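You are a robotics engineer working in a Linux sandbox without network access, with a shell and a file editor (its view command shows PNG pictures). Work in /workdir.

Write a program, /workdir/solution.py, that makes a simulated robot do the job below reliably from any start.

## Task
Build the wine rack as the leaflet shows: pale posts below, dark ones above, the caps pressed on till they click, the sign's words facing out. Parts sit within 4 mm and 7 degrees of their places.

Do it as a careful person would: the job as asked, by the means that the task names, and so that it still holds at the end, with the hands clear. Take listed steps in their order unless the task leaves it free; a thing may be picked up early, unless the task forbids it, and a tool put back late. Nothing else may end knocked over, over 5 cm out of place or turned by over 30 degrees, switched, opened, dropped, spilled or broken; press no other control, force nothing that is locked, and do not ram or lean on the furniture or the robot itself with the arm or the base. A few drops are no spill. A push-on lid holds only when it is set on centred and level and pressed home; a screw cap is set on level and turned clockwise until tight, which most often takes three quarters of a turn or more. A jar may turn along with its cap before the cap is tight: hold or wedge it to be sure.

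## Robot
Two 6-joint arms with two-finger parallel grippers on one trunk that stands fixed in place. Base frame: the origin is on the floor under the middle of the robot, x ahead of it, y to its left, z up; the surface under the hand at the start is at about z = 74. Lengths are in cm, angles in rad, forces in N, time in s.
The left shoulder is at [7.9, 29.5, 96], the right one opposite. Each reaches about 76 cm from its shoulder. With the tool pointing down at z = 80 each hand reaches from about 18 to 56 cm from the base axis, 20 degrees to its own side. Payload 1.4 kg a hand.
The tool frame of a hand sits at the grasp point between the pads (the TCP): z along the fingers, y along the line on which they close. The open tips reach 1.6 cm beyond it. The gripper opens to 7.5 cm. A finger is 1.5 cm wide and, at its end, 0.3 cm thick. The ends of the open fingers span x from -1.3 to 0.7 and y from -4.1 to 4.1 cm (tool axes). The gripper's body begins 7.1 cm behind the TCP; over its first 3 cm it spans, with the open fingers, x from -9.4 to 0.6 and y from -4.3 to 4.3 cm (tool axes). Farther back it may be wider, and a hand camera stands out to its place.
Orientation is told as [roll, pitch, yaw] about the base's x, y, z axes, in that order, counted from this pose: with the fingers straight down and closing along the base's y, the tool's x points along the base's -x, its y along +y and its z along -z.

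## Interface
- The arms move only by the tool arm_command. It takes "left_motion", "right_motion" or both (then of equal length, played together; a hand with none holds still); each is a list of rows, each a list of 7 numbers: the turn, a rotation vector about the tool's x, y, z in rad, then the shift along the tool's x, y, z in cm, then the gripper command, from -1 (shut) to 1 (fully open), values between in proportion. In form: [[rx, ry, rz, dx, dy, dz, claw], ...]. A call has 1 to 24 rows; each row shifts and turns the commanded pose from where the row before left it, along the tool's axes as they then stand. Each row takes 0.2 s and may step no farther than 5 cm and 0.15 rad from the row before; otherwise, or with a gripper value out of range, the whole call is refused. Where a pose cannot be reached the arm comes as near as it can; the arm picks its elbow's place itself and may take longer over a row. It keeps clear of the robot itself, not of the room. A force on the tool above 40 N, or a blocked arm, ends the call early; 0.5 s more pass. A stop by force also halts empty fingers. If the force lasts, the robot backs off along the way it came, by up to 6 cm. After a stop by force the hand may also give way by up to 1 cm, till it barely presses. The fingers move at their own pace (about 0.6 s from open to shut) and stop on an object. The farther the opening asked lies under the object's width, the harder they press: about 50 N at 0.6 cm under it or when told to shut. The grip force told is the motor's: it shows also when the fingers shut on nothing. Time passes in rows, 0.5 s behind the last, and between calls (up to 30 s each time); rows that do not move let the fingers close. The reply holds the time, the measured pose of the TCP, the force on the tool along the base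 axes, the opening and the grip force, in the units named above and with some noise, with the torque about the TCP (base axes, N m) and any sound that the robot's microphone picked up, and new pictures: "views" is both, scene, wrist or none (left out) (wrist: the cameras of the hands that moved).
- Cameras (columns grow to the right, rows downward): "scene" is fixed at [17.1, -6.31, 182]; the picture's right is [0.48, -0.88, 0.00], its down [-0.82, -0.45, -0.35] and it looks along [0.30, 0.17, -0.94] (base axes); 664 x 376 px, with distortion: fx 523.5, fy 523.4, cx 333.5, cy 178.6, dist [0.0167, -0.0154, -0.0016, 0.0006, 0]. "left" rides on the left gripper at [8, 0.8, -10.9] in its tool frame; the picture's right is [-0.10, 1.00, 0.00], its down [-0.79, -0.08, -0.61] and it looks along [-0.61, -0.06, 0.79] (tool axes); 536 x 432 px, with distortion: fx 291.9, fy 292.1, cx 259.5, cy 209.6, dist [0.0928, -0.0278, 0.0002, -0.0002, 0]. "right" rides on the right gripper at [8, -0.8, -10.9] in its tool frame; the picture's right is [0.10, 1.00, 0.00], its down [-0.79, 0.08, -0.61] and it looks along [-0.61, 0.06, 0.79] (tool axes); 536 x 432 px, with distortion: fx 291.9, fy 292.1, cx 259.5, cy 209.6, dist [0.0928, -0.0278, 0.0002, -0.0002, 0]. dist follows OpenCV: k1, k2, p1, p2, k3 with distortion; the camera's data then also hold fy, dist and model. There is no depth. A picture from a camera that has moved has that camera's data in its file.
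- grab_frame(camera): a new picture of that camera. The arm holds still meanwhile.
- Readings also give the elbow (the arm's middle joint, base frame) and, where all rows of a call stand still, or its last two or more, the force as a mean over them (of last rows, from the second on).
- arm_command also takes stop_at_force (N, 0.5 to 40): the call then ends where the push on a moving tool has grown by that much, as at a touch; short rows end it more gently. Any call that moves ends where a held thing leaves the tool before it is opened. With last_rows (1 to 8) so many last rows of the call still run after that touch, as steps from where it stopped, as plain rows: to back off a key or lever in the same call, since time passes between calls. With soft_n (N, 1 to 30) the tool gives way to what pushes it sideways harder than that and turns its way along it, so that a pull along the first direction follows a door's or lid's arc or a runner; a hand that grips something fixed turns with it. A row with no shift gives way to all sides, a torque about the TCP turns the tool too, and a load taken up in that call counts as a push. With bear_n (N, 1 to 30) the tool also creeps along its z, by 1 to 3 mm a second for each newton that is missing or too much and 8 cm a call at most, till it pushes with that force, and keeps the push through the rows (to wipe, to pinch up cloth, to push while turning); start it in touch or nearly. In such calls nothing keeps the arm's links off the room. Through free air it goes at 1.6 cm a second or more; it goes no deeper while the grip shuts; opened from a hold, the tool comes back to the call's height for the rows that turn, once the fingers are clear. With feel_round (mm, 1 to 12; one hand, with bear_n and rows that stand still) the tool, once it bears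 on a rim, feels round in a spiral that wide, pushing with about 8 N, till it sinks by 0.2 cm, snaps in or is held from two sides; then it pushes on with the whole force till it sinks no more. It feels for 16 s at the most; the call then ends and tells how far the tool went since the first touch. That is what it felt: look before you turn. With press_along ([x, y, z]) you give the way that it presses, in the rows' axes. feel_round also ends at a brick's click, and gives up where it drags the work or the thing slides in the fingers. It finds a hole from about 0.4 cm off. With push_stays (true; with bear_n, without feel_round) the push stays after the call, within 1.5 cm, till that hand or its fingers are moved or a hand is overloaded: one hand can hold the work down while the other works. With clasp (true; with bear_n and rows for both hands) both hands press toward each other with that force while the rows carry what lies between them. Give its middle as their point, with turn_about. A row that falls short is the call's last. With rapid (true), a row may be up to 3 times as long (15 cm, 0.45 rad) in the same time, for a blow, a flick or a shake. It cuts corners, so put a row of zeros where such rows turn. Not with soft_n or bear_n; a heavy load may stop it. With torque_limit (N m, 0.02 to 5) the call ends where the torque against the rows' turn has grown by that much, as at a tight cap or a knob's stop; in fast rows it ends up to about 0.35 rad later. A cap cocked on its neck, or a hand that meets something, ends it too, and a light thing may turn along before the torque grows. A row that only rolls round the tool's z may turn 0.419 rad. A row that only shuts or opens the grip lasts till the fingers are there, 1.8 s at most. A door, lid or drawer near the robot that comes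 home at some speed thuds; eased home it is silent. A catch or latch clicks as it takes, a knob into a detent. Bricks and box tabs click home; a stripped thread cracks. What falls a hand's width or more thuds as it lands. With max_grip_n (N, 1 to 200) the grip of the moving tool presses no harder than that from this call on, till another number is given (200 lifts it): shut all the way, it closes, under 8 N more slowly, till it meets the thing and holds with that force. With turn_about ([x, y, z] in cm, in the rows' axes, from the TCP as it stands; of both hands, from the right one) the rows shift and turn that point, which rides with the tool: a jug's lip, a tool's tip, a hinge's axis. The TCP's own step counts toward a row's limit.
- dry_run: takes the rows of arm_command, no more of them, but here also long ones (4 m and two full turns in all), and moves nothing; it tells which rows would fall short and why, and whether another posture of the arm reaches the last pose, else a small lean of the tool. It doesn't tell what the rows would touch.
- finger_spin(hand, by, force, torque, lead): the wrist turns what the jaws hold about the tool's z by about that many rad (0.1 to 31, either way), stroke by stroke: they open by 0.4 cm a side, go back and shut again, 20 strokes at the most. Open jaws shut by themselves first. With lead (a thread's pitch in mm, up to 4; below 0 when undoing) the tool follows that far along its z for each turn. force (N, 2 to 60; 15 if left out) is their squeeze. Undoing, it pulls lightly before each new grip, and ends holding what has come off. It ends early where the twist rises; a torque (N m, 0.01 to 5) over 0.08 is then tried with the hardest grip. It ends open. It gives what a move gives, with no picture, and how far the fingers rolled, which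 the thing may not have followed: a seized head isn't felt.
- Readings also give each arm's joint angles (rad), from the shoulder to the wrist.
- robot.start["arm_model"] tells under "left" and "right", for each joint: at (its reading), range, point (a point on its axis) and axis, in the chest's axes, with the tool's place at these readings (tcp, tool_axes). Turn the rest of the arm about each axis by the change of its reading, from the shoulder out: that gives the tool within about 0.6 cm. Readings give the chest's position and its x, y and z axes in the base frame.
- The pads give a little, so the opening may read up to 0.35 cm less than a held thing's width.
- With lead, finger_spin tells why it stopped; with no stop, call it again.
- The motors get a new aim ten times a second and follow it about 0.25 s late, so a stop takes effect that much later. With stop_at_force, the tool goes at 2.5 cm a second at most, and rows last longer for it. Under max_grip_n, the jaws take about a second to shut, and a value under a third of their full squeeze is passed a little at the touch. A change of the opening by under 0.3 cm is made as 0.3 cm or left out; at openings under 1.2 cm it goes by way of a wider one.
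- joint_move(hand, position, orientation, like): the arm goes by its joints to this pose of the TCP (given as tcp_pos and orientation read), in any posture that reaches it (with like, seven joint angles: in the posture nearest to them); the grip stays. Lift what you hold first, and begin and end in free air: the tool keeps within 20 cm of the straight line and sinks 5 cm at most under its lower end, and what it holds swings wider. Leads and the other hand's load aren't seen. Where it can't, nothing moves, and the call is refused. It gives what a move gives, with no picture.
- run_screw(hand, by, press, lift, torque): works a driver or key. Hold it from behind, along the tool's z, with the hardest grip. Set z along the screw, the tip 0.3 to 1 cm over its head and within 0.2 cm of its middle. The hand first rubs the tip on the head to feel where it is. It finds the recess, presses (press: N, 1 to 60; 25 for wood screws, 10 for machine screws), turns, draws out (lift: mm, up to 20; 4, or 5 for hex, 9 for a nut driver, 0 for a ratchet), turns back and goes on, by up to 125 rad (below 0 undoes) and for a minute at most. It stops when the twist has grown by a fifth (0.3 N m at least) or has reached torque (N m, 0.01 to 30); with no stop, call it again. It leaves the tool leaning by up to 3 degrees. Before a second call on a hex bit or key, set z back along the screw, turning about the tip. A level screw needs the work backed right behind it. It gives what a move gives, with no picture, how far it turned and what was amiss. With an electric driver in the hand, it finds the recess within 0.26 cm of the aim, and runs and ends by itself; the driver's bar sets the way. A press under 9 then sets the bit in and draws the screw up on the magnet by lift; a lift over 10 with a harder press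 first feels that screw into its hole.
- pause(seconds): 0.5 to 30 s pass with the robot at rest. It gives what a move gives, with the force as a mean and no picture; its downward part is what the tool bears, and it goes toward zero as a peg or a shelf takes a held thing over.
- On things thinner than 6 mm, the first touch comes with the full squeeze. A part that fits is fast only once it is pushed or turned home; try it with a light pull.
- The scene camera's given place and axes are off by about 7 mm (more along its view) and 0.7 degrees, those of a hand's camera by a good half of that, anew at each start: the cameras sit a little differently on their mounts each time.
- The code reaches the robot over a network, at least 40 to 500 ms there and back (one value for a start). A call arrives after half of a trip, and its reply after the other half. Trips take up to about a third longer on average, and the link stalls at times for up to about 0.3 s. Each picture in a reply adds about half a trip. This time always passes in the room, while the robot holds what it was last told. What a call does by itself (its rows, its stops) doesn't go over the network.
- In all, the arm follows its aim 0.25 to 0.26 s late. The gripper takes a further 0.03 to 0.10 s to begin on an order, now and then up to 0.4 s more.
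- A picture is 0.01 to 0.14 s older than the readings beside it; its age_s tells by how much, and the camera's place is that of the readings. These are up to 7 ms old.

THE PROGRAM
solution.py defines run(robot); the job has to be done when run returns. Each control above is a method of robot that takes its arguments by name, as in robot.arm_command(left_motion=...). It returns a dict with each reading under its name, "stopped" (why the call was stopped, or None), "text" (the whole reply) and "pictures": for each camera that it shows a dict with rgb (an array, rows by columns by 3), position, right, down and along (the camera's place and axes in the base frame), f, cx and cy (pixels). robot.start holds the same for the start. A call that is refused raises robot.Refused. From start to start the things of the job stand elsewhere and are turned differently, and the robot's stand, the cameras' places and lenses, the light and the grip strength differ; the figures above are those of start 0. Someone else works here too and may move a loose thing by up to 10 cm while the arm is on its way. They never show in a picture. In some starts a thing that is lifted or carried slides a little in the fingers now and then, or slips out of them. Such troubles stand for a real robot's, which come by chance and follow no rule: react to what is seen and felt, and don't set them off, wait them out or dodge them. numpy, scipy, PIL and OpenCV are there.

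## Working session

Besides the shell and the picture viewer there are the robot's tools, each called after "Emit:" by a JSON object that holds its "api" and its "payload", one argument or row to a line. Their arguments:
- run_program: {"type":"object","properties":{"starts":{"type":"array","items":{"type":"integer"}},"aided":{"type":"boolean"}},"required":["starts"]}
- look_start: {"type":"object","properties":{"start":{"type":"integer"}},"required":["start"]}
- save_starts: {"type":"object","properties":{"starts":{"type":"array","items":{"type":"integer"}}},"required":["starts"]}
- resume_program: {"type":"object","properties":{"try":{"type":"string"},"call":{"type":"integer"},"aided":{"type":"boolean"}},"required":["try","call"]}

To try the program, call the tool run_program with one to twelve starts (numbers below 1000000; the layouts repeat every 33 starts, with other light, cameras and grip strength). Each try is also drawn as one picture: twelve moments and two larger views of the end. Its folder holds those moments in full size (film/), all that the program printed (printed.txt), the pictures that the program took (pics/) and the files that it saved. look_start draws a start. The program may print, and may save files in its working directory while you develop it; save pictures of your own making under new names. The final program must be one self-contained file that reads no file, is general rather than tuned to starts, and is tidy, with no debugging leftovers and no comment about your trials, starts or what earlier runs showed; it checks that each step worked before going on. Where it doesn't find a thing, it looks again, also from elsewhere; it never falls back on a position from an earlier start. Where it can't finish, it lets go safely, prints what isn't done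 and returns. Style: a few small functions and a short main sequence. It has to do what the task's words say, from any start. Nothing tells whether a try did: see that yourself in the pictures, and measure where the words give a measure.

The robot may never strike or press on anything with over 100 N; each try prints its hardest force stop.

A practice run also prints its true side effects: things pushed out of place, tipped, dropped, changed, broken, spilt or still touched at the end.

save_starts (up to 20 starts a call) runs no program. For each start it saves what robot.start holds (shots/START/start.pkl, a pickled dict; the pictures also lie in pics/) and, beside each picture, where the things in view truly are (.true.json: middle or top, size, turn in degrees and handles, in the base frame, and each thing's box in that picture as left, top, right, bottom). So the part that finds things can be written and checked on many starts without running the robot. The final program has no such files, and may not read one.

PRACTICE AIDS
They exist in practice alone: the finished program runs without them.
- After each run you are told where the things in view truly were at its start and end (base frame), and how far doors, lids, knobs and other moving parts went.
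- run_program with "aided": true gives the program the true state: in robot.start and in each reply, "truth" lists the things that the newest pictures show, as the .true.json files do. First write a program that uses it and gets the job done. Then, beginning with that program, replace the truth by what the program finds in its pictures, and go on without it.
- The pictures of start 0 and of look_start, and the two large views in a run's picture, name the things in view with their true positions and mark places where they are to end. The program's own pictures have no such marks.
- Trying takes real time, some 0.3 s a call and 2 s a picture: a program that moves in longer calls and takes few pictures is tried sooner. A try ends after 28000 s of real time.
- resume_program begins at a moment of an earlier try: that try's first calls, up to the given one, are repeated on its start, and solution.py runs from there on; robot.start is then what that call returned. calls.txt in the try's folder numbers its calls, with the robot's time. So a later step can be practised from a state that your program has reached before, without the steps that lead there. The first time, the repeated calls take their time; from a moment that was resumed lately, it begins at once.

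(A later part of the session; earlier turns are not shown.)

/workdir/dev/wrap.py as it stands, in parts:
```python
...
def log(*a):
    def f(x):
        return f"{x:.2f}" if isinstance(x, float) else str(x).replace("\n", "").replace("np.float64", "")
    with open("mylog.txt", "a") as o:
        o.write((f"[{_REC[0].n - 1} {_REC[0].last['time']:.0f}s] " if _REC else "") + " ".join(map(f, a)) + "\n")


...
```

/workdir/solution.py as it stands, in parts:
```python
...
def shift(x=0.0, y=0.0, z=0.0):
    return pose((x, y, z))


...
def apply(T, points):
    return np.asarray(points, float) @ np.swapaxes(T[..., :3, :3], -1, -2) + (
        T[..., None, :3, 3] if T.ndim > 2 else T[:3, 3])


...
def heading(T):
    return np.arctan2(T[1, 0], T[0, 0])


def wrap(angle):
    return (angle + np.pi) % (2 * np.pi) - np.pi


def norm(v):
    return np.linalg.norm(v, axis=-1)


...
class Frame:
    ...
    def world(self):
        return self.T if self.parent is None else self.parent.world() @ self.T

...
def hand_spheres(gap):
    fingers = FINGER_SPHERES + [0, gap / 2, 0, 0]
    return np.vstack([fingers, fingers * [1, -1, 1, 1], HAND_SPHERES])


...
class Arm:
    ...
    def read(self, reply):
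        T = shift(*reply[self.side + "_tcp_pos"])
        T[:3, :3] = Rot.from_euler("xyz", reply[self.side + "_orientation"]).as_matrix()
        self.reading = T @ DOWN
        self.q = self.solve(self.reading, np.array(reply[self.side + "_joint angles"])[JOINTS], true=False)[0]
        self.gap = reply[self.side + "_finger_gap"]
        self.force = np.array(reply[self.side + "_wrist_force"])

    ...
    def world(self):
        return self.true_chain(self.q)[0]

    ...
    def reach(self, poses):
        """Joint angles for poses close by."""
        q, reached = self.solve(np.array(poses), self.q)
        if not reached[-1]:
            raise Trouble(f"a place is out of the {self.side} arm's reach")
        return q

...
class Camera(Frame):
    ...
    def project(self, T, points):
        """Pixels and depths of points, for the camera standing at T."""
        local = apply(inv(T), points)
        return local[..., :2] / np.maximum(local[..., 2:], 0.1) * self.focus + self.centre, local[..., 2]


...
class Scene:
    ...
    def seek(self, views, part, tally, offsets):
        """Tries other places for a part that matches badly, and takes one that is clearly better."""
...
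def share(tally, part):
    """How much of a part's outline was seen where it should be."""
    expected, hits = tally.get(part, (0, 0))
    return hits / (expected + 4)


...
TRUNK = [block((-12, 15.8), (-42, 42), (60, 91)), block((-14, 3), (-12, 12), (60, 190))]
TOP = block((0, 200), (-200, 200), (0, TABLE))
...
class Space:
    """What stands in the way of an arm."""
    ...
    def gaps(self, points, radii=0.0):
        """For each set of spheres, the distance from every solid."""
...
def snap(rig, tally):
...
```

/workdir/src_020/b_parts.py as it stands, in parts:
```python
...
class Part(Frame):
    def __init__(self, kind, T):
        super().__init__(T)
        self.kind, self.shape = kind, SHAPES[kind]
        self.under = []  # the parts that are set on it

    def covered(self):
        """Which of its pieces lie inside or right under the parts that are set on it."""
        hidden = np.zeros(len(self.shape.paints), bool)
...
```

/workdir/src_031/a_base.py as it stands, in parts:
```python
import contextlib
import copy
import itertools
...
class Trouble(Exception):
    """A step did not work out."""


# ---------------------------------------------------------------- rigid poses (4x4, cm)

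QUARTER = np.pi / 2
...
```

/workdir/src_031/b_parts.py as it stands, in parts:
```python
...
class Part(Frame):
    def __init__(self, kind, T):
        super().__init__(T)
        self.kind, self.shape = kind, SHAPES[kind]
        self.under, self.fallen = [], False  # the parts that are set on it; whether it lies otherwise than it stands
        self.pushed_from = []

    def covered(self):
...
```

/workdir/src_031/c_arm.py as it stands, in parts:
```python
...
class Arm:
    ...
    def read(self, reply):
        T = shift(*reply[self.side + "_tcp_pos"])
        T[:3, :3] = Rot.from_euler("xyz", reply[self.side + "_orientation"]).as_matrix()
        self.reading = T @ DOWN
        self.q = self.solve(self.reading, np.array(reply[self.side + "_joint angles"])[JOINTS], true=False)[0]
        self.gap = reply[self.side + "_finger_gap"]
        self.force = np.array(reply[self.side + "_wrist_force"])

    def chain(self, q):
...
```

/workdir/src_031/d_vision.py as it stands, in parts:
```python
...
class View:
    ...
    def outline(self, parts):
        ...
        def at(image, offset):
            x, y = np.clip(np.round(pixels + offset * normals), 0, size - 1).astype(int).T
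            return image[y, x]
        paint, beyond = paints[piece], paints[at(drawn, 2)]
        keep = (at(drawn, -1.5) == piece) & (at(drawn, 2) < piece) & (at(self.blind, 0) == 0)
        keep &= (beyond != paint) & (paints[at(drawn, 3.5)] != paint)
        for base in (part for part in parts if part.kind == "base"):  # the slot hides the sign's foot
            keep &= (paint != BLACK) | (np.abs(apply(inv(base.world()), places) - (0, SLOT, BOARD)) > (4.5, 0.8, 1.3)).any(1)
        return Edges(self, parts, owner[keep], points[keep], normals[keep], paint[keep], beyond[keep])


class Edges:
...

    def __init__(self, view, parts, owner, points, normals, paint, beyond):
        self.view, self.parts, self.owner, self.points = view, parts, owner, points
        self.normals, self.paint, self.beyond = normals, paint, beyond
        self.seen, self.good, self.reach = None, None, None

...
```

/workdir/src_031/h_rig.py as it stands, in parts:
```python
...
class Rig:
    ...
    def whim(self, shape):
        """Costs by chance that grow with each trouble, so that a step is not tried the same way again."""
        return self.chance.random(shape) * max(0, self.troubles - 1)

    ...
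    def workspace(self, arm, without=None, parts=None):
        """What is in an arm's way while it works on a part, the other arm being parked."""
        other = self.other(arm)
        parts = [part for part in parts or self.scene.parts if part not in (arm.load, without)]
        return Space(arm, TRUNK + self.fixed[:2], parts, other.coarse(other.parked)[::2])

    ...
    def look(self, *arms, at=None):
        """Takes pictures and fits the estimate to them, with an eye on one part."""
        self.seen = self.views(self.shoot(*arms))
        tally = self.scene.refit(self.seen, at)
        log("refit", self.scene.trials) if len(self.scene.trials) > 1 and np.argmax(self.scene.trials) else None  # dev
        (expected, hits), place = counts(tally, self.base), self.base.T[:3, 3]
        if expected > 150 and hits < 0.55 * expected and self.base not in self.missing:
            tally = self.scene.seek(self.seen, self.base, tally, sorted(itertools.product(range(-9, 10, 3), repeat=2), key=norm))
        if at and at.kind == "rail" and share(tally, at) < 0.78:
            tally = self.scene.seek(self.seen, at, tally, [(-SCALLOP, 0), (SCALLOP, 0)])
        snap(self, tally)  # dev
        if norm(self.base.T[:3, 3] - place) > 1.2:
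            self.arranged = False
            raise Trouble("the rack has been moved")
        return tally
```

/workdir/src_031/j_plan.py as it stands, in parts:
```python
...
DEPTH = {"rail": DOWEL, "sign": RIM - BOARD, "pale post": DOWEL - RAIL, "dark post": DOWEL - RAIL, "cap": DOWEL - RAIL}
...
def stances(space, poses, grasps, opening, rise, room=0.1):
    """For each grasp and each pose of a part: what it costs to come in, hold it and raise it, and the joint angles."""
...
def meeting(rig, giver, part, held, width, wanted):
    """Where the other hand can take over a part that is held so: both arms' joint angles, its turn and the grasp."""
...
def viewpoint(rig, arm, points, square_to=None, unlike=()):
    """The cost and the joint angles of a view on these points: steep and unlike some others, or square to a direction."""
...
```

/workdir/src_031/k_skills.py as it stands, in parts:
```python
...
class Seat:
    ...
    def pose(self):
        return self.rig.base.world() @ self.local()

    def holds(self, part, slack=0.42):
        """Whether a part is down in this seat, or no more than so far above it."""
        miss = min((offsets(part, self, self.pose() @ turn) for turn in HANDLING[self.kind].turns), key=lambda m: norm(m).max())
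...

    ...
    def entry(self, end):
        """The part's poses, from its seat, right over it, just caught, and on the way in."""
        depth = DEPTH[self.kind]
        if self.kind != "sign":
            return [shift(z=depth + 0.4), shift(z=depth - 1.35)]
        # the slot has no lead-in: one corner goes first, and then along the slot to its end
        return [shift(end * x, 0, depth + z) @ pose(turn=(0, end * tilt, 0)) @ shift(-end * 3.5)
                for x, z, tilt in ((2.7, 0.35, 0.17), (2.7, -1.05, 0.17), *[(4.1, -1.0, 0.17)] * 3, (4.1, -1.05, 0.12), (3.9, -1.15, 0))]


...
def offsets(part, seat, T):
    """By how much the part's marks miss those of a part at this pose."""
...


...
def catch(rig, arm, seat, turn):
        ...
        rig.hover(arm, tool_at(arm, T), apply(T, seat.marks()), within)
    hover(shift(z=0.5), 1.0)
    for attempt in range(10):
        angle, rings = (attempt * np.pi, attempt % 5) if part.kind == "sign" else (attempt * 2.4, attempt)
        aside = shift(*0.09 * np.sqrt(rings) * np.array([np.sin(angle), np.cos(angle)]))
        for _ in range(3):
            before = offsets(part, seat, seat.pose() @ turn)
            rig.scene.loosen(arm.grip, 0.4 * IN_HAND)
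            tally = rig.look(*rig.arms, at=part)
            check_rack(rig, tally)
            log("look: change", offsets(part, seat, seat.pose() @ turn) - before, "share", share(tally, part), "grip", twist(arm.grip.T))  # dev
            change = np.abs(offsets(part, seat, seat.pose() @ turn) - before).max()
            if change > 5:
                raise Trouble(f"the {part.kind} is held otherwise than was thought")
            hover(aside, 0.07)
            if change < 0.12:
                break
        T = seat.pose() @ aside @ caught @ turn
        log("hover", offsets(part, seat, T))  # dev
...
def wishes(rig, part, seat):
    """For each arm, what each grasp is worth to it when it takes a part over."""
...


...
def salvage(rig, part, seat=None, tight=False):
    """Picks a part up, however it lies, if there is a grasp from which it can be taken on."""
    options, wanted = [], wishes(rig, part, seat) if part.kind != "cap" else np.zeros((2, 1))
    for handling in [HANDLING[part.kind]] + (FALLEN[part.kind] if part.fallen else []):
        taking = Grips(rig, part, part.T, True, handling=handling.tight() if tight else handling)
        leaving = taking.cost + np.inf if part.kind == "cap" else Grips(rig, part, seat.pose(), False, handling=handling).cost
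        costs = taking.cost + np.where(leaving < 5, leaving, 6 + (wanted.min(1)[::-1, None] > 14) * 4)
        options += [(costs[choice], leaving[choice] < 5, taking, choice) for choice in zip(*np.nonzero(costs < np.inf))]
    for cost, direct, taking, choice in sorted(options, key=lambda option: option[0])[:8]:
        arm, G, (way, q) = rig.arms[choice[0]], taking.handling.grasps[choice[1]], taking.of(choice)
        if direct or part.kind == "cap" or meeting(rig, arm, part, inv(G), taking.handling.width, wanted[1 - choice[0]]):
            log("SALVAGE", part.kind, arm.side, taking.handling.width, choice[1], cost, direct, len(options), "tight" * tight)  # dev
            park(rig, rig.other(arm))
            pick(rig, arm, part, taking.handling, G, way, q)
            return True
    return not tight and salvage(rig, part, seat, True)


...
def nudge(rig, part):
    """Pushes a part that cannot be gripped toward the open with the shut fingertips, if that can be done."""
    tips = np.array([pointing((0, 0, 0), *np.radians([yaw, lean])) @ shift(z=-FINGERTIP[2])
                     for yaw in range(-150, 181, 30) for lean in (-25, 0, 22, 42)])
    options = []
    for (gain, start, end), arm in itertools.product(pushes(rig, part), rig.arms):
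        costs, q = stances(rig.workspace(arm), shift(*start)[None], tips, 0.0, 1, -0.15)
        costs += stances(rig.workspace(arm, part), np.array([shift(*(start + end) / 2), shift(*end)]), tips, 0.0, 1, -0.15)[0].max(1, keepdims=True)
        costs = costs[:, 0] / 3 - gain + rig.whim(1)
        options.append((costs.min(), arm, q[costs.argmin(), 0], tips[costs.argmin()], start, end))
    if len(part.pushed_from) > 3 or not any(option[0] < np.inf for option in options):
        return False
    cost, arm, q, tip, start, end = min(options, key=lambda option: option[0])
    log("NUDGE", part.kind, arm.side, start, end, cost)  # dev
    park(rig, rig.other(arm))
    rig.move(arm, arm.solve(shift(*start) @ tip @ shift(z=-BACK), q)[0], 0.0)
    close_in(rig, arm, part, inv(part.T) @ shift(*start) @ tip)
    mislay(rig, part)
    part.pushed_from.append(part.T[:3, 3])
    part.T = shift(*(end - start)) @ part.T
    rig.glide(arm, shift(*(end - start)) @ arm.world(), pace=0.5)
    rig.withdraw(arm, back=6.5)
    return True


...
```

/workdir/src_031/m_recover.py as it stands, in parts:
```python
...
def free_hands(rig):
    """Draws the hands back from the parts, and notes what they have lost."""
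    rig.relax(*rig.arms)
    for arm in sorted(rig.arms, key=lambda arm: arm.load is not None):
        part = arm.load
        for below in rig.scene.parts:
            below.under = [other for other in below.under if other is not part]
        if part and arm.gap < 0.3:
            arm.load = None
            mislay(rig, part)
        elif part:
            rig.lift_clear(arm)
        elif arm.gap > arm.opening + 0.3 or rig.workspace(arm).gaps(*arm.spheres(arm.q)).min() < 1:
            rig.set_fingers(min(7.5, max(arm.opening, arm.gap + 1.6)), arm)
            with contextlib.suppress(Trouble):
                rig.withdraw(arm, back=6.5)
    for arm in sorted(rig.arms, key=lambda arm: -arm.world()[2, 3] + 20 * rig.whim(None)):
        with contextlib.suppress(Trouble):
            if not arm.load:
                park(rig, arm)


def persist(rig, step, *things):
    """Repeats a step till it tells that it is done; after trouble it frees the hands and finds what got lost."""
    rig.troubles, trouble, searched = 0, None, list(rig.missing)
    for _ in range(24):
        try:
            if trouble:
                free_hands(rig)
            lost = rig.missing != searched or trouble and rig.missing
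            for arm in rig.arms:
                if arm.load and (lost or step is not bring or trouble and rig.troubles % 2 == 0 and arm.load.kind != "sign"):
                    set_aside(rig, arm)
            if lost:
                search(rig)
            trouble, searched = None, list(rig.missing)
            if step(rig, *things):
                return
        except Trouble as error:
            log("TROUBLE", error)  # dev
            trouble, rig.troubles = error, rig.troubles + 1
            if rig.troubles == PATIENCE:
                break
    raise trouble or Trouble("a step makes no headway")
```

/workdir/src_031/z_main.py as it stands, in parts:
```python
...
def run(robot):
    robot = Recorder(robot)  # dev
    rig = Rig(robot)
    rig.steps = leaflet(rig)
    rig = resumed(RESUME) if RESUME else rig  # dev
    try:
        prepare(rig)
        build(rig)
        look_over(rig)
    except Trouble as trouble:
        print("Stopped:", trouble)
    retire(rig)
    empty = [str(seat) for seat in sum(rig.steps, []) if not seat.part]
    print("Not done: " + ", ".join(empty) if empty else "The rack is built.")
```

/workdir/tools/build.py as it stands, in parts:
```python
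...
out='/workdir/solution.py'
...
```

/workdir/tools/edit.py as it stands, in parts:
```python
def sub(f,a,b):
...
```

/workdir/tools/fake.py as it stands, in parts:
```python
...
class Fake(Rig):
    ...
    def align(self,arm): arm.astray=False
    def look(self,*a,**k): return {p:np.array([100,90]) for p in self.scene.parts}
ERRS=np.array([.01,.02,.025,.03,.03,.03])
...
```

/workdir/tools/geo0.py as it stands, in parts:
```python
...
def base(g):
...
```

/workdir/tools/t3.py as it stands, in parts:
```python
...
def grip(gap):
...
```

```bash
cd /workdir; cat src/g_space.py src/j_plan.py
```

```text
# ---------------------------------------------------------------- keeping clear of things


def block(x, y, z, radius=0.0):
    """A box with these ranges and rounded edges: its pose, its half sizes without the rounding, the radius."""
    ranges = np.array([x, y, z], float)
    return shift(*ranges.mean(1)), np.ptp(ranges, axis=1) / 2 - radius, radius


def rod(radius, z, x=0.0, y=0.0):
    return block((x - radius, x + radius), (y - radius, y + radius), z, 0.7 * radius)


CORNERS = list(itertools.product((-SPAN, SPAN), ROWS))
SOLIDS = {"base": [block((-16, 16), (-9.85, 9.85), (0, BOARD)), block((-4, 4), (SLOT - 0.75, SLOT + 0.75), (0, RIM))]
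          + [rod(0.4, (0, BOARD + DOWEL), x, y) for x, y in CORNERS],
          "rail": [block((-15.6, 15.6), (-1.1, 1.1), (0, RAIL))],
          "pale post": [rod(1.1, (0, POST)), rod(0.4, (POST, POST + DOWEL))],
          "dark post": [rod(1.1, (0, POST)), rod(0.4, (POST, POST + DOWEL))],
          "cap": [rod(1.1, (0, CAP))],
          "sign": [block((-3.5, 3.5), (-0.3, 0.3), (0, 4.2))],
          "stand": [block((-4.5, 4.5), (-2.05, 2.05), (0, 0.4)), block((-3.75, 3.75), (-0.9, 0.9), (0, 1.45))],
          "mat": [block((-10.4, 10.4), (-9, 9), (0, MAT))]}
TRUNK = [block((-12, 15.8), (-42, 42), (60, 91)), block((-14, 3), (-12, 12), (60, 190))]
TOP = block((0, 200), (-200, 200), (0, TABLE))


def room(edges):
    """The table, the wall beside it and the space in which the leaflet leans."""
    front, right, _ = edges
    place, half, _ = block((0, 20), (right + 37, right + 93), (0, 32))
    leaflet = pose((front + 42, 0, TABLE), (0, 0.35, 0)) @ place, half, 0.0
    return [TOP, block((0, 200), (-200, right - 2), (0, 200)), leaflet]


def filling(kind):
    """Spheres (x, y, z, radius) that fill a part."""
    spheres = []
    for T, half, radius in SOLIDS[kind]:
        size = max(0.6, half.min() + radius)
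        ends = np.maximum(half + radius - size, 0)
        for point in itertools.product(*(np.linspace(-e, e, int(e / size + 1.5)) for e in ends)):
            spheres.append((*apply(T, point), 1.15 * size))
    return np.array(spheres)


class Space:
    """What stands in the way of an arm."""

    def __init__(self, arm, fixed, parts, spheres=()):
        self.arm = arm
        self.solids = fixed + [(shift(*point), np.zeros(3), radius) for point, radius in spheres]
        self.solids += [(part.world() @ T, half, radius) for part in parts for T, half, radius in SOLIDS[part.kind]]

    def gaps(self, points, radii=0.0):
        """For each set of spheres, the distance from every solid."""
        cloud, gaps = np.ascontiguousarray(points.reshape(-1, 3).T), []
        for T, half, radius in self.solids:
            over = np.abs(T[:3, :3].T @ cloud - (T[:3, 3] @ T[:3, :3])[:, None]) - half[:, None]
            gap = np.sqrt((np.maximum(over, 0) ** 2).sum(0)) + np.minimum(over.max(0), 0)
            gaps.append((gap.reshape(points.shape[:-1]) - radii).min(-1) - radius)
        return np.stack(gaps, -1)

    def body(self, q):
        """The spheres of the arm and of what it holds."""
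        points, radii = self.arm.spheres(q, None if self.arm.load else self.arm.opening)
        load = self.arm.load
        if load is not None:
            spheres = filling(load.kind)
            held = apply(self.arm.true_chain(q)[0] @ load.parent.T @ load.T, spheres[:, :3])
            points, radii = np.concatenate([points, held], -2), np.r_[radii, spheres[:, 3]]
        return points, radii

    def route(self, goal, margin=2.5, count=120):
        """Joint angles through which the arm gets to the goal; near its ends the way may be as tight as they are."""
        arm, rng = self.arm, np.random.default_rng(count)
        ends = np.array([arm.q, goal])
        end_points, end_gaps = self.body(ends)[0], self.gaps(*self.body(ends))

        def free(q):
            points, radii = self.body(q)
            away = norm(points[:, None] - end_points).max(-1)
            needed = np.minimum(margin, (end_gaps - 0.25 + 0.12 * away[..., None]).min(1))
            return (self.gaps(points, radii) > needed).all(1) & (np.isfinite(arm.strain(q)) | (away.min(1) < 10))

        def passable(a, b):
            sweep = norm(np.diff(self.body(np.linspace(a, b, 5))[0], axis=0)).max(1).sum()
            return free(np.linspace(a, b, int(sweep / 1.5) + 3)).all()
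        if passable(*ends):
            return [goal]
        T = arm.true_chain(ends)[0]
        lifts = [shift(0, 0, up) @ T @ shift(z=-back) for up in (0, 4, 9, 15, 22) for back in (0, 5, 10)]
        nodes = [arm.solve(np.array(lifts[1:]), ends)[0].reshape(-1, 6), [arm.parked]]
        for spread in (0.15, 0.3, 0.6):
            along = rng.uniform(-0.25, 1.25, (count, 1)).clip(0, 1)
            nodes.append(arm.q + along * (goal - arm.q) + rng.normal(0, spread, (count, 6)))
        nodes = np.clip(np.vstack(nodes), *(arm.range + [0.07, -0.07]).T)
        nodes = np.vstack([ends, nodes[free(nodes)]])
        costs, passed = norm((nodes[:, None] - nodes) * [1, 1, 0.8, 0.6, 0.5, 0.4]) ** 1.15 + 0.1, set()
        for _ in range(3 * count):
            total, before = dijkstra(costs, indices=1, return_predecessors=True)
            if not np.isfinite(total[0]):
                break
            way = [0]
            while way[-1] != 1:
                way.append(before[way[-1]])
            for a, b in zip(way, way[1:]):
                if (a, b) not in passed and not passable(nodes[a], nodes[b]):
                    costs[a, b] = costs[b, a] = np.inf
                    costs[[a, b]] *= 1.05
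                    costs[:, [a, b]] *= 1.05
                    break
                passed.add((a, b))
            else:
                return list(nodes[way[1:]])
        if margin > 1.3:
            return self.route(goal, margin - 0.7, 2 * count)
        raise Trouble(f"the {arm.side} arm finds no free way")
# ---------------------------------------------------------------- choosing grasps and viewpoints

BACK = 4.5  # from how far back the fingers come in
DEPTH = {"rail": DOWEL, "sign": RIM - BOARD, "pale post": DOWEL - RAIL, "dark post": DOWEL - RAIL, "cap": DOWEL - RAIL}
ROLLS = (0, 8, -8, 16, -16, 24, -24, 32, -32)  # by so many degrees a rail turns itself square in the closing fingers


def grasp(x, height, depth, lean, yaw=0.0, roll=0.0):
    """The tool's pose on a part, the pads meeting it so far beyond the TCP."""
    return pose((x, 0, height), (roll, 0, 0)) @ pointing((0, 0, 0), yaw, np.radians(lean)) @ shift(z=-depth)


class Handling:
    """A way to hold a kind of part: its width there, the grasps with their costs, and the part's symmetry."""

    def __init__(self, width, grasps, symmetry, rolls=(0,), sink=0.0):
        self.width, self.opening, self.room, self.sink = width, width + 1.6, 0.1, sink
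        self.grasps, self.costs = (np.array(column) for column in zip(*grasps))
        self.turns = np.array([flat(0, 0, 0, 2 * np.pi * i / symmetry) for i in range(symmetry)])
        self.ways = np.array([turn @ pose((0, 0, 1.4), (a, 0, 0)) @ shift(z=-1.4) for turn in self.turns for a in np.radians(rolls)])
        self.lifts = np.array([shift(z=1.6 * abs(np.sin(a))) for a in np.radians(rolls)] * symmetry)
        self.way_costs = np.tile(np.abs(rolls) / 6, symmetry)

    def tight(self):
        """The same for a narrow place: the fingers barely open, and may brush what is beside them."""
        other = copy.copy(self)
        other.opening, other.room = self.width + 0.7, -0.25
        return other


POSTS = Handling(2.2, [(grasp(0, 5.6, 0, lean), abs(lean - 30) / 40) for lean in (-25, 15, 30, 40, 50, 58)], 18)
DOWELS = Handling(0.8, [(grasp(0, BOARD + 2.1, 0, lean), abs(lean - 20) / 40) for lean in (0, 20, 35, 48)], 18)
HANDLING = {
    "pale post": POSTS, "dark post": POSTS,
    "cap": Handling(2.2, [(grasp(0, 1.45, 0.8, lean), abs(lean) / 40) for lean in (-22, 0, 15, 28, 38, 45)]
                    + [(grasp(0, 1.95, 0.9, lean), 2.5) for lean in (48, 53)], 18),
    "rail": Handling(2.2, [(grasp(x, 2.0, 0.3, lean), (x != LANDS[0]) + abs(lean - 15) / 40)
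                           for x in (0, *LANDS) for lean in (0, 15, 28, 40)], 2, ROLLS),
    "sign": Handling(0.6, [(grasp(x, 3.1, 0.3, lean, yaw), abs(x) / 4 + abs(lean - 15) / 40)
                           for x in (-1.6, 0, 1.6) for lean in (-15, 0, 15, 28, 38) for yaw in (0, np.pi)], 1)}


def across(places, rolls, leans=(-15, 0, 15, 28, 40), depth=0.9):
    """Grasps across a long part at some places (x, height), from the sides that these rolls turn up."""
    return [(grasp(x, height, depth, lean, 0, roll), abs(x) / 8 + abs(lean - 10) / 40)
            for x, height in places for roll in rolls for lean in leans]


def abreast(*heights):
    """Grasps on a post that lies."""
    return [(grasp(0, height, 0.9, side * lean), abs(lean - 90) / 60)
            for height in heights for side in (-1, 1) for lean in (48, 60, 75, 90, 105, 120, 132)]


SIDES, LYING_POSTS = (QUARTER, -QUARTER), [Handling(2.2, abreast(1.5, 3, 5.6), 18), Handling(0.8, abreast(10.4), 18)]
RIGHTING = Handling(2.2, [(grasp(0, 1.1, 0.9, lean), abs(lean - 4) / 12 - 4) for lean in (-63, -55, -47, 55, 62, 70)], 18)
FALLEN = {  # more ways to hold parts that have fallen over
    "pale post": LYING_POSTS, "dark post": LYING_POSTS,
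    "cap": [Handling(2.2, [(grasp(0, 1.1, 0.9, lean), 16 + abs(lean) / 40) for lean in range(-165, 180, 15)], 18), RIGHTING],
    "rail": [Handling(2.2, across([(x, 1.4) for x in (-SCALLOP, 0, SCALLOP, *LANDS)], [np.pi]), 2, ROLLS[:5]),
             Handling(2.8, across([(x, 1.4) for x in LANDS], SIDES), 2, ROLLS[:5]),
             Handling(1.5, across([(x, 0.75) for x in (-SCALLOP, 0, SCALLOP)], SIDES), 2, ROLLS[:5])],
    "sign": [Handling(4.2, across([(x, 2.1) for x in (-2.2, 2.2)], SIDES, (-25, -12, 0, 15, 25), 1.6), 2, sink=0.5)]}


def stances(space, poses, grasps, opening, rise, room=0.1):
    """For each grasp and each pose of a part: what it costs to come in, hold it and raise it, and the joint angles."""
    arm, T = space.arm, poses @ grasps[:, None]
    q, reached = arm.solve(T)
    costs, held = np.full(reached.shape, np.inf), q[reached]
    if reached.any():
        T = T[reached]
        near, fits = arm.solve(np.array([T, shift(z=rise) @ T, T @ shift(z=-BACK)]), held)
        gaps = space.gaps(*arm.spheres(near, opening))
        fits &= gaps.min(-1) > room
        costs[reached] = np.where(fits, arm.strain(near) + 2 * np.exp(-gaps.clip(0) / 0.8).sum(-1), np.inf).max(0)
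    return costs, q


def as_held(rig, arm, poses, rise):
    """For some poses of a hand's load, what it costs to put it there with the grasp that it has, and the joint angles."""
    costs, q = stances(rig.workspace(arm), poses, inv(arm.load.T)[None], arm.gap + 1.6, rise)
    return costs[0], q[0]


class Grips:
    """For each arm and grasp, the best way to hold a part at one place."""

    def __init__(self, rig, part, T, picking, among=None, handling=None):
        self.handling = handling = handling or HANDLING[part.kind]
        self.ways = inv(T) @ handling.lifts @ T @ handling.ways if picking else handling.turns
        found = [stances(rig.workspace(arm, part, among), T @ self.ways, handling.grasps, handling.opening,
                         3.5 if picking else DEPTH[part.kind] + 1.2, handling.room) for arm in rig.arms]
        costs, self.angles = (np.array(column) for column in zip(*found))
        costs = costs + (handling.way_costs if picking else 0) + handling.costs[:, None] / 2 + rig.whim(costs.shape)
        self.cost, self.best = costs.min(-1), costs.argmin(-1)

    def of(self, choice):
        """The turn of the part's frame and the joint angles for one arm and grasp."""
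        return self.ways[self.best[choice]], self.angles[choice][self.best[choice]]


def meeting(rig, giver, part, held, width, wanted):
    """Where the other hand can take over a part that is held so: both arms' joint angles, its turn and the grasp."""
    taker, handling, rng = rig.other(giver), HANDLING[part.kind], np.random.default_rng(rig.troubles)
    g, t = np.indices((len(handling.grasps), len(handling.turns))).reshape(2, -1)
    holds, ours, theirs = held @ handling.turns[t] @ handling.grasps[g], hand_spheres(width + 1.6), hand_spheres(handling.opening)
    apart = np.min([(norm(apply(shift(z=away) @ holds @ shift(z=-back), theirs[:, :3])[:, :, None] - ours[:, :3])
                     - theirs[:, 3:] - ours[:, 3]).min((1, 2)) for away, back in ((0, 0), (0, 2), (0, BACK), (3, 0))], 0)
    extra = wanted[g] + np.where(apart > 0.4, 5 * np.exp(-apart), np.inf)
    side = np.sign(giver.pivots[0, 1])
    draws = rng.uniform([22, -26, 84, -1.9, -0.3, -2], [48, 26, 114, 0.6, 1.8, 2], (5000, 6))
    T = np.array([pointing(p, side * yaw, lean) @ flat(0, 0, 0, spin) for *p, yaw, lean, spin in draws])
    q, reached = giver.solve(T)
    T, q = T[reached & (giver.strain(q) < 2)], q[reached & (giver.strain(q) < 2)]
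    options = T[:, None] @ holds
    outward = unit(T[:, None, :3, 3] - taker.pivots[0] - (0, 0, 25))
    awkward = options[..., 2, 0] / 2 - (options[..., :3, 2] * outward).sum(-1) + extra / 6 + rng.normal(0, 0.25, options.shape[:2])
    i, j = np.arange(len(T)).repeat(3), np.argsort(awkward, 1)[:, :3].ravel()
    near, reached = taker.solve(np.array([options[i, j], options[i, j] @ shift(z=-BACK)]))
    costs = np.where(reached, taker.strain(near), np.inf).max(0) + giver.strain(q[i]) + extra[j] + (T[i, 2, 3] - 84) / 15
    kept = np.argsort(costs)[:min(600, np.isfinite(costs).sum())]
    if not len(kept):
        return None
    space, load = Space(None, TRUNK + rig.fixed, [other for other in rig.scene.parts if other is not part]), filling(part.kind)
    (a, a_radii), (b, b_radii) = giver.spheres(q[i[kept]]), taker.spheres(near[:, kept])
    room = np.min([space.gaps(a, a_radii).min(-1), space.gaps(b, b_radii).min((0, -1)),
                   space.gaps(apply(T[i[kept]] @ held, load[:, :3]), load[:, 3]).min(-1)], 0)
    limbs = (a_radii[:, None] > 3.9) | (b_radii > 3.9)
    between = np.array([(norm(x[:, None] - y) - a_radii[:, None] - b_radii)[limbs].min() for x, y in zip(a, b[0])])
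    costs = np.where((room > 2.5) & (between > 5), costs[kept] + 4 * np.exp(-room / 4) + 8 * np.exp(-between / 4), np.inf)
    best = kept[costs.argmin()]
    log("meeting", giver.side, len(T), len(kept), costs.min(), T[i[best], :3, 3], "apart", apart[j[best]], "grasp", g[j[best]])  # dev
    return (q[i[best]], near[0, best], handling.turns[t[j[best]]], handling.grasps[g[j[best]]]) if costs.min() < np.inf else None


def free_spots(rig, part, reserved=(), margin=2.5):
    """Poses on the table at which a part would stand well clear of all else."""
    front, right, left = rig.edges
    yaws = np.radians({"rail": [90, 75, 105, 60, 120, 0], "sign": range(0, 360, 45)}.get(part.kind, [0]))
    spots = np.array([flat(x, y, TABLE, yaw) for x in np.arange(front + 3.5, 56, 1.4 * margin) for y in np.arange(-45, 56, 4) for yaw in yaws])
    spheres = filling(part.kind)
    points = apply(spots, spheres[:, :3])
    others = [other for other in rig.scene.parts if other is not part] + list(reserved)
    clear = Space(None, rig.fixed[1:], others).gaps(points, spheres[:, 3]).min(-1) > margin
    clear &= Space(None, [], [rig.base, *reserved]).gaps(points, spheres[:, 3]).min(-1) > margin + 3 * (part.kind != "rail")
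    inside = (points[..., 0] > front + 3) & (points[..., 1] > right + 5) & (points[..., 1] < left - 3)
    return list(spots[clear & inside.all(1)])


def thinned(spots, toward, count):
    """The spots nearest to a place that are not right beside each other."""
    kept = []
    for spot in sorted(spots, key=lambda T: norm(T[:2, 3] - toward)):
        if len(kept) < count and all(norm(spot[:2, 3] - T[:2, 3]) + 8 * abs(wrap(heading(spot) - heading(T))) > 5 for T in kept):
            kept.append(spot)
    return kept


def viewpoint(rig, arm, points, square_to=None, unlike=()):
    """The cost and the joint angles of a view on these points: steep and unlike some others, or square to a direction."""
    other, middle = rig.other(arm), points.mean(0)
    options = np.array(list(itertools.product(np.radians(np.arange(-150, 151, 15)), np.radians([12, 25, 37, 50, 65, 78]),
                                              (22, 29, 36, 44, 53), (-0.4, 0, 0.4))))
    T = np.array([flat(*middle, yaw) @ pose(turn=(0, up, 0)) @ shift(-far) @ pose(turn=(0, -up, 0)) @
                  pointing((0, 0, 0), aside, 1.27 - up) @ shift(*-arm.camera.T[:3, 3]) for yaw, up, far, aside in options])
    q, reached = arm.solve(T)
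    reached &= np.isfinite(arm.strain(q))
    if not reached.any():
        return np.inf, arm.parked
    q, options, eyes = q[reached], options[reached], T[reached] @ arm.camera.T
    spheres, load = arm.spheres(q, 0.0), [other.load] if other.load else []
    clear = Space(arm, TRUNK, []).gaps(*spheres).min(-1) > 1.5
    clear &= Space(arm, rig.fixed + rig.unknown(), rig.scene.parts).gaps(*spheres).min(-1) > 3.5
    room = Space(arm, [], load, other.coarse(other.q)).gaps(*spheres).min(-1)
    x, y = np.moveaxis(arm.camera.project(eyes, points)[0] - arm.camera.centre, -1, 0)
    shown = (np.abs(x) < 235) & (y > -185) & (y < np.clip(np.abs(x) - 90, -50, 100))
    rays = eyes[:, None, :3, 3] - points
    rays = points[:, None] + rays[:, :, None] * np.linspace(4.5 / norm(rays), 0.9, 16, axis=-1)[..., None]
    sight = Space(arm, [], rig.scene.parts, other.coarse(other.q))
    shown &= sight.gaps(rays).min(-1) > 0.3
    costs = 6 * (~shown).mean(1) + np.abs(x.mean(1)) / 200 + options[:, 2] / 12 + arm.strain(q) + 0.4 * norm(q - arm.q)
    costs += 1.5 * np.maximum(0, 8 - room) + rig.whim(len(q)) / 2
    if square_to is None:
        costs += 2.5 * np.maximum(0, 0.9 - options[:, 1])
    else:
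        costs += 2.5 * np.abs(np.cos(options[:, 0] - square_to)) + 2 * np.abs(options[:, 1] - 0.65)
    for T in unlike:
        costs += 5 * np.exp(-norm(unit(eyes[:, :3, 3] - middle) - unit(T[:3, 3] - middle)) / 0.5)
    costs[~clear | (room < 3)] = np.inf
    log("viewpoint", arm.side, costs.min(), np.degrees(options[costs.argmin(), :2]), options[costs.argmin(), 2], shown[costs.argmin()].mean())  # dev
    return costs.min(), q[costs.argmin()] if costs.min() < np.inf else arm.parked
```

```bash
cd /workdir; python3 - <<'E'
import sys; sys.path.insert(0,'tools')
from edit import *
sub('a_base.py','import contextlib\n','''"""Builds the wine rack with two arms and their hand cameras.

Models of the parts are fitted to the outlines in the pictures. One estimate holds the parts' poses
and the arms' errors, so that a part is lined up with its seat by sight. The base is first slid to
where every seat is in reach. Each part is checked once it is on; what slips or is moved is searched for.
"""
import contextlib
''')
sub('a_base.py','''    """A step did not work out."""
''','''    """A step did not work out."""


MISHAPS = (Trouble, ValueError, IndexError, cv2.error)  # the others come of a picture or a plan that holds nothing usable
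''')
sub('b_parts.py','''        self.under, self.fallen = [], False  # the parts that are set on it; whether it lies otherwise than it stands
        self.pushed_from = []
''','''        self.under = []  # the parts that are set on it
        self.fallen = False  # whether it lies otherwise than it stands
        self.pushed_from = []  # the places from which it has been pushed along the table
''')
sub('m_recover.py','''        except Trouble as error:
            log("TROUBLE", error)  # dev
''','''        except MISHAPS as error:
            log("TROUBLE", error, "" if isinstance(error, Trouble) else "CRASH " + __import__("traceback").format_exc())  # dev
''')
sub('z_main.py','''    except Trouble as trouble:
''','''    except MISHAPS as trouble:
''')
sub('z_main.py','contextlib.suppress(Trouble)','contextlib.suppress(*MISHAPS)')
E
cat dev/wrap.py; cat dev/drop.py; python3 tools/build.py; python3 -m pyflakes solution.py 2>&1 | head; awk 'length>130' solution.py | wc -l;  awk 'length>140' solution.py | wc -l
python3 - <<'E'
import ast,re,collections
s=open('/workdir/solution.py').read(); t=ast.parse(s)
names=[n.name for n in ast.walk(t) if isinstance(n,(ast.FunctionDef,ast.ClassDef))]+[x.id for n in t.body if isinstance(n,ast.Assign) for tg in n.targets for x in ast.walk(tg) if isinstance(x,ast.Name)]
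for n in names:
    if len(re.findall(r'\b'+n+r'\b',s))<2: print('unused',n)
attrs=set(re.findall(r'self\.(\w+)',s))
for a in attrs:
    if len(re.findall(r'\.'+a+r'\b',s))<2: print('attr',a)
for f in ast.walk(t):
    if isinstance(f,ast.FunctionDef):
        st={x.id for x in ast.walk(f) if isinstance(x,ast.Name) and isinstance(x.ctx,ast.Store)}|{a.arg for a in f.args.args}
        ld={x.id for x in ast.walk(f) if isinstance(x,ast.Name) and isinstance(x.ctx,ast.Load)}
        if st-ld-{'_','self'}: print(f.name,st-ld-{'_','self'})
print(sorted([(f.end_lineno-f.lineno,f.name) for f in ast.walk(t) if isinstance(f,ast.FunctionDef)])[-8:])
E
```

```text
# ---------------------------------------------------------------- development only
import pickle as _pickle, time as _time, traceback as _tb


class Recorder:
    def __init__(s, robot):
        s.robot, s.start, s.Refused, s.n, s.truth = robot, robot.start, robot.Refused, 0, {}
        s.out = open("log.pkl", "wb")
        s.save("start", {}, robot.start)

    def save(s, name, kw, reply):
        d = {k: v for k, v in reply.items() if k != "pictures"}
        d["pics"] = {}
        for c, p in (reply.get("pictures") or {}).items():
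            f = f"my{s.n:03d}_{c}.png"
            cv2.imwrite(f, p["rgb"][..., ::-1])
            d["pics"][c] = {**{k: v for k, v in p.items() if k != "rgb"}, "file": f}
        s.last = reply if 'time' in reply else s.last
        _pickle.dump((s.n, name, kw, d), s.out)
        s.out.flush()
        s.n += 1

    def __getattr__(s, name):
        def call(**kw):
            reply = getattr(s.robot, name)(**kw)
            s.save(name, kw, reply)
            return reply
        return call


np.set_printoptions(precision=2, suppress=True, linewidth=200)
_REC = []
_old_init = Recorder.__init__
def _init(s, robot):
    _old_init(s, robot); _REC.append(s)
Recorder.__init__ = _init


def log(*a):
    def f(x):
        return f"{x:.2f}" if isinstance(x, float) else str(x).replace("\n", "").replace("np.float64", "")
    with open("mylog.txt", "a") as o:
        o.write((f"[{_REC[0].n - 1} {_REC[0].last['time']:.0f}s] " if _REC else "") + " ".join(map(f, a)) + "\n")


def snap(rig, tally):
    n = _REC[0].n - 1
    for v in rig.seen:
        im = np.clip(v.rgb[..., ::-1] * 1.25, 0, 255).astype(np.uint8)
        e = getattr(v, "edges", None)
        if e is not None:
            for q, d, g in zip(e.place()[0], e.misses()[0], e.good):
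                cv2.circle(im, tuple(np.round(q).astype(int).tolist()), 1, (255, 0, 0) if not g else (0, 255, 0) if abs(d) < 1.5 else (0, 0, 255), -1)
        cv2.imwrite(f"fit{n:03d}_{v.camera.parent.side}.jpg", im)
    with open("est.pkl", "ab") as o:
        _pickle.dump((n, [(p.kind, p.world(), "loose" if p.parent is None else "seated" if p.parent is rig.base else "held", tally.get(p)) for p in rig.scene.parts],
                      [(a.errors.copy(), a.camera.T.copy(), a.bias.copy()) for a in rig.arms]), o)


class _Pickler(_pickle.Pickler):
    def persistent_id(s, obj):
        if isinstance(obj, Recorder): return ("robot", "")
        if isinstance(obj, type) and globals().get(obj.__name__) is obj and obj.__module__ == __name__: return ("class", obj.__name__)
        if isinstance(obj, Shape): return ("shape", next(k for k, v in SHAPES.items() if v is obj))


class _Unpickler(_pickle.Unpickler):
    def persistent_load(s, pid):
        return _REC[0] if pid[0] == "robot" else globals()[pid[1]] if pid[0] == "class" else SHAPES[pid[1]]


def checkpoint(rig):
    keep = rig.seen, rig.reply
    rig.seen, rig.reply = [], {k: v for k, v in rig.reply.items() if k != "pictures"}
    with open(f"state{_REC[0].n - 1:04d}.pkl", "wb") as o:
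        _Pickler(o).dump(rig)
    rig.seen, rig.reply = keep
    log("checkpoint")


def resumed(path):
    rig = _Unpickler(open(path, "rb")).load()
    _REC[0].n = int(path[-8:-4]) + 1
    return rig


def guarded(f):
    def run(robot):
        try:
            f(robot)
        except Exception:
            log(_tb.format_exc().replace("\n", " | "))
            print("CRASH", _tb.format_exc().splitlines()[-1])
    return run
# practice only: lets a carried part fall on purpose, to exercise the recovery code
_move = Rig.move
_D = {"rng": None, "last": None, "count": 0}
def _dropping(self, arm, q, opening=None):
    if _D["rng"] is None:
        _D["rng"] = np.random.default_rng(int(self.robot.start["pictures"]["left"]["rgb"].sum()))
    rng = _D["rng"]
    if arm.load and arm.load is not _D["last"]:
        _D["last"] = arm.load
        if _D["count"] < 4 and rng.random() < {"sign": 0.4, "cap": 0.22}.get(arm.load.kind, 0.17):
            _D["count"] += 1
            way = np.array([arm.q] + self.space(arm).route(q))
            s = np.r_[0, np.cumsum(norm(np.diff(way, axis=0)))]
            t = s[-1] * rng.uniform(0.05, 0.9)
            stops = [w for w, u in zip(way[1:], s[1:]) if u < t] + [np.array([np.interp(t, s, way[:, j]) for j in range(6)])]
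            self.play({arm: arm.led([stop for stop in stops for _ in range(2)])})
            log("DROP", arm.load.kind, arm.load.world()[:3, 3])
            self.set_fingers(arm.gap + 1.2, arm)
            self.set_fingers(0.0, arm)
            self.halt("dropped by the harness")
    return _move(self, arm, q, opening)
Rig.move = _dropping
built 2329 lines
python3.13: No module named pyflakes
13
4
unused run
unused __str__
attr space
attr unsettle
attr measure
attr spread
attr force
attr align
attr equations
attr beyond
attr guess
put_on {'tally'}
salvage {'cost'}
nudge {'cost'}
[(24, 'put_on'), (25, 'fit'), (29, 'catch'), (29, 'drag'), (30, 'meeting'), (31, 'viewpoint'), (43, 'outline'), (44, 'route')]
```

```bash
cd /workdir; python3 - <<'E'
import sys; sys.path.insert(0,'tools')
from edit import *
sub('c_arm.py','''reply[self.side + "_wrist_force"])
''','''reply[self.side + "_wrist_force"])  # dev
''')
sub('d_vision.py','normals[keep], paint[keep], beyond[keep])','normals[keep], paint[keep])')
sub('d_vision.py','normals, paint, beyond):','normals, paint):')
sub('d_vision.py','''        self.normals, self.paint, self.beyond = normals, paint, beyond
''','''        self.normals, self.paint = normals, paint
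''')
sub('k_skills.py','''        tally = rig.look(*rig.arms, at=part)
        miss = offsets(part, seat, seat.pose() @ turn)
        log("SEATED?", miss, "share", share(tally, part), ''','''        rig.look(*rig.arms, at=part)
        miss = offsets(part, seat, seat.pose() @ turn)
        log("SEATED?", miss, "share", share(rig.tally, part), ''')
sub('h_rig.py','''        snap(self, tally)  # dev
''','''        snap(self, tally); self.tally = tally  # dev
''')
sub('k_skills.py','for cost, direct, taking, choice in sorted','for _, direct, taking, choice in sorted')
sub('k_skills.py','choice[1], cost, direct, len(options)','choice[1], _, direct, len(options)')
sub('k_skills.py','    cost, arm, q, tip, start, end = min(','    _, arm, q, tip, start, end = min(')
sub('k_skills.py','arm.side, start, end, cost)','arm.side, start, end, _)')
E
sed -i 's/^    def look(self,\*a,\*\*k): return/    tally={}\n    def look(self,*a,**k): return/' tools/fake.py
python3 tools/build.py; awk 'length>128 {print FILENAME":"FNR": "$0}' solution.py
```

```text
built 2328 lines
solution.py:1215:         steps = [shift(z=t * up) @ arm.world() @ shift(z=-t * back) for t in np.linspace(0, 1, int(max(up, back) / 1.3) + 2)[1:]]
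solution.py:1250:             tally = self.scene.seek(self.seen, self.base, tally, sorted(itertools.product(range(-9, 10, 3), repeat=2), key=norm))
solution.py:1422:         self.ways = np.array([turn @ pose((0, 0, 1.4), (a, 0, 0)) @ shift(z=-1.4) for turn in self.turns for a in np.radians(rolls)])
solution.py:1509:     holds, ours, theirs = held @ handling.turns[t] @ handling.grasps[g], hand_spheres(width + 1.6), hand_spheres(handling.opening)
solution.py:1520:     awkward = options[..., 2, 0] / 2 - (options[..., :3, 2] * outward).sum(-1) + extra / 6 + rng.normal(0, 0.25, options.shape[:2])
solution.py:1535:     return (q[i[best]], near[0, best], handling.turns[t[j[best]]], handling.grasps[g[j[best]]]) if costs.min() < np.inf else None
solution.py:1542:     spots = np.array([flat(x, y, TABLE, yaw) for x in np.arange(front + 3.5, 56, 1.4 * margin) for y in np.arange(-45, 56, 4) for yaw in yaws])
solution.py:1556:         if len(kept) < count and all(norm(spot[:2, 3] - T[:2, 3]) + 8 * abs(wrap(heading(spot) - heading(T))) > 5 for T in kept):
solution.py:1654:                 for x, z, tilt in ((2.7, 0.35, 0.17), (2.7, -1.05, 0.17), *[(4.1, -1.0, 0.17)] * 3, (4.1, -1.05, 0.12), (3.9, -1.15, 0))]
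solution.py:1890:     plan = part.kind != "cap" and meeting(rig, arm, part, arm.grip.T @ part.T, arm.gap, wishes(rig, part, seat)[rig.arms.index(taker)])
solution.py:1944:         costs += stances(rig.workspace(arm, part), np.array([shift(*(start + end) / 2), shift(*end)]), tips, 0.0, 1, -0.15)[0].max(1, keepdims=True)
solution.py:2036:     costs = np.array([sum(np.inf if part in rig.stuck or part.fallen else {"cap": 1.5, "rail": 5}.get(part.kind, np.inf) for part in met)
solution.py:2046:         options = [stances(Space(arm, TRUNK + rig.fixed, []), poses, handling.grasps, handling.opening, DEPTH[seat.kind] + rise)[0] + extra[:, None] + tight
solution.py:2047:                    for arm, extra in zip(rig.arms, fetching[seat.kind]) for rise, tight in ((2.8, 0), (1.6, 1.5))[:1 + (seat.level == 2)]]
solution.py:2063:         costs += handling.costs[:, None] + np.abs(apply(rig.base.T, holds[:, :3, 3])[:, 1] - arm.pivots[0, 1]) / 30 + rig.whim(costs.shape)
solution.py:2073:         if norm(hold[:2, 3] - other_hold[:2, 3]) > 20 and (norm(a[:, :, None, :, None] - b[:, None, :, None]) - radii[:, None] - radii).min() > 4.5:
solution.py:2164:         _, q, arm = min(((*viewpoint(rig, arm, points, square_to, eyes), arm) for arm in rig.arms), key=lambda option: option[0])
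solution.py:2189:     space, corners = Space(None, [TOP], others), np.array(list(itertools.product(*zip(part.shape.points.min(0), part.shape.points.max(0)))))
solution.py:2193:     near = sorted(views, key=lambda view: norm(view.camera.project(view.T, point)[0] - (260, 130)) / 8 + norm(view.T[:3, 3] - point))[:4]
```

```bash
cd /workdir; python3 - <<'E'
import sys; sys.path.insert(0,'tools')
from edit import *
sub('h_rig.py','''        steps = [shift(z=t * up) @ arm.world() @ shift(z=-t * back) for t in np.linspace(0, 1, int(max(up, back) / 1.3) + 2)[1:]]
''','''        stages = np.linspace(0, 1, int(max(up, back) / 1.3) + 2)[1:]
        steps = [shift(z=t * up) @ arm.world() @ shift(z=-t * back) for t in stages]
''')
sub('h_rig.py','''            tally = self.scene.seek(self.seen, self.base, tally, sorted(itertools.product(range(-9, 10, 3), repeat=2), key=norm))
''','''            around = sorted(itertools.product(range(-9, 10, 3), repeat=2), key=norm)
            tally = self.scene.seek(self.seen, self.base, tally, around)
''')
sub('j_plan.py','''shift(z=-1.4) for turn in self.turns for a in np.radians(rolls)])''','''shift(z=-1.4)
                              for turn in self.turns for a in np.radians(rolls)])''')
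sub('j_plan.py','''    holds, ours, theirs = held @ handling.turns[t] @ handling.grasps[g], hand_spheres(width + 1.6), hand_spheres(handling.opening)
''','''    holds = held @ handling.turns[t] @ handling.grasps[g]
    ours, theirs = hand_spheres(width + 1.6), hand_spheres(handling.opening)
''')
sub('j_plan.py','''.sum(-1) + extra / 6 + rng.normal(0, 0.25, options.shape[:2])
''','''.sum(-1) + extra / 6
    awkward += rng.normal(0, 0.25, awkward.shape)
''')
sub('j_plan.py','''    return (q[i[best]], near[0, best], handling.turns[t[j[best]]], handling.grasps[g[j[best]]]) if costs.min() < np.inf else None
''','''    if costs.min() == np.inf:
        return None
    return q[i[best]], near[0, best], handling.turns[t[j[best]]], handling.grasps[g[j[best]]]
''')
sub('j_plan.py','''56, 1.4 * margin) for y in''','''56, 1.4 * margin)
                      for y in''')
sub('j_plan.py','''        if len(kept) < count and all(norm(spot[:2, 3] - T[:2, 3]) + 8 * abs(wrap(heading(spot) - heading(T))) > 5 for T in kept):
''','''        distances = (norm(spot[:2, 3] - T[:2, 3]) + 8 * abs(wrap(heading(spot) - heading(T))) for T in kept)
        if len(kept) < count and all(distance > 5 for distance in distances):
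''')
sub('k_skills.py','''        return [shift(end * x, 0, depth + z) @ pose(turn=(0, end * tilt, 0)) @ shift(-end * 3.5)
                for x, z, tilt in ((2.7, 0.35, 0.17), (2.7, -1.05, 0.17), *[(4.1, -1.0, 0.17)] * 3, (4.1, -1.05, 0.12), (3.9, -1.15, 0))]
''','''        corner = [(2.7, 0.35, 0.17), (2.7, -1.05, 0.17), *[(4.1, -1.0, 0.17)] * 3, (4.1, -1.05, 0.12), (3.9, -1.15, 0)]
        return [shift(end * x, 0, depth + z) @ pose(turn=(0, end * tilt, 0)) @ shift(-end * 3.5) for x, z, tilt in corner]
''')
sub('k_skills.py','''    plan = part.kind != "cap" and meeting(rig, arm, part, arm.grip.T @ part.T, arm.gap, wishes(rig, part, seat)[rig.arms.index(taker)])
''','''    plan = part.kind != "cap" and meeting(rig, arm, part, arm.grip.T @ part.T, arm.gap,
                                          wishes(rig, part, seat)[rig.arms.index(taker)])
''')
sub('k_skills.py','''        costs += stances(rig.workspace(arm, part), np.array([shift(*(start + end) / 2), shift(*end)]), tips, 0.0, 1, -0.15)[0].max(1, keepdims=True)
''','''        onward = np.array([shift(*(start + end) / 2), shift(*end)])
        costs += stances(rig.workspace(arm, part), onward, tips, 0.0, 1, -0.15)[0].max(1, keepdims=True)
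''')
sub('l_arrange.py','''.get(part.kind, np.inf) for part in met)
                      for met in''','''.get(part.kind, np.inf)
                          for part in met) for met in''')
sub('l_arrange.py','''        options = [stances(Space(arm, TRUNK + rig.fixed, []), poses, handling.grasps, handling.opening, DEPTH[seat.kind] + rise)[0] + extra[:, None] + tight
                   for arm, extra in zip(rig.arms, fetching[seat.kind]) for rise, tight in ((2.8, 0), (1.6, 1.5))[:1 + (seat.level == 2)]]
''','''        rises = [(DEPTH[seat.kind] + 2.8, 0), (DEPTH[seat.kind] + 1.6, 1.5)][:1 + (seat.level == 2)]
        options = [stances(Space(arm, TRUNK + rig.fixed, []), poses, handling.grasps, handling.opening, rise)[0]
                   + extra[:, None] + tight for arm, extra in zip(rig.arms, fetching[seat.kind]) for rise, tight in rises]
''')
sub('l_arrange.py','''        costs += handling.costs[:, None] + np.abs(apply(rig.base.T, holds[:, :3, 3])[:, 1] - arm.pivots[0, 1]) / 30 + rig.whim(costs.shape)
''','''        costs += np.abs(apply(rig.base.T, holds[:, :3, 3])[:, 1] - arm.pivots[0, 1]) / 30
        costs += handling.costs[:, None] + rig.whim(costs.shape)
''')
sub('l_arrange.py','''        if norm(hold[:2, 3] - other_hold[:2, 3]) > 20 and (norm(a[:, :, None, :, None] - b[:, None, :, None]) - radii[:, None] - radii).min() > 4.5:
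''','''        gaps = norm(a[:, :, None, :, None] - b[:, None, :, None]) - radii[:, None] - radii
        if norm(hold[:2, 3] - other_hold[:2, 3]) > 20 and gaps.min() > 4.5:
''')
sub('m_recover.py','''        _, q, arm = min(((*viewpoint(rig, arm, points, square_to, eyes), arm) for arm in rig.arms), key=lambda option: option[0])
''','''        options = [(*viewpoint(rig, arm, points, square_to, eyes), arm) for arm in rig.arms]
        _, q, arm = min(options, key=lambda option: option[0])
''')
sub('m_recover.py','''    space, corners = Space(None, [TOP], others), np.array(list(itertools.product(*zip(part.shape.points.min(0), part.shape.points.max(0)))))
''','''    corners = np.array(list(itertools.product(*zip(part.shape.points.min(0), part.shape.points.max(0)))))
    space = Space(None, [TOP], others)
''')
sub('m_recover.py','''    near = sorted(views, key=lambda view: norm(view.camera.project(view.T, point)[0] - (260, 130)) / 8 + norm(view.T[:3, 3] - point))[:4]
''','''    near = sorted(views, key=lambda view: norm(view.T[:3, 3] - point)
                  + norm(view.camera.project(view.T, point)[0] - (260, 130)) / 8)[:4]
''')
E
python3 tools/build.py; awk 'length>128' solution.py | wc -l; cd tools; ERR=1 OMP_NUM_THREADS=1 python3 fake.py 22 | cut -c1-200; cd ..; python3 tools/build.py dev
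```

```text
built 2345 lines
0
22 ok 22 rR2 cR4 sR5 rL7 rL3 pR1 pR1 pR2 pR2 rL3 rR1 dR2 dR1 dR1 dR1 rL1 rL3 rR4 cR3 cR5 cL3 cR4 88s sim 733s
built 2480 lines
```

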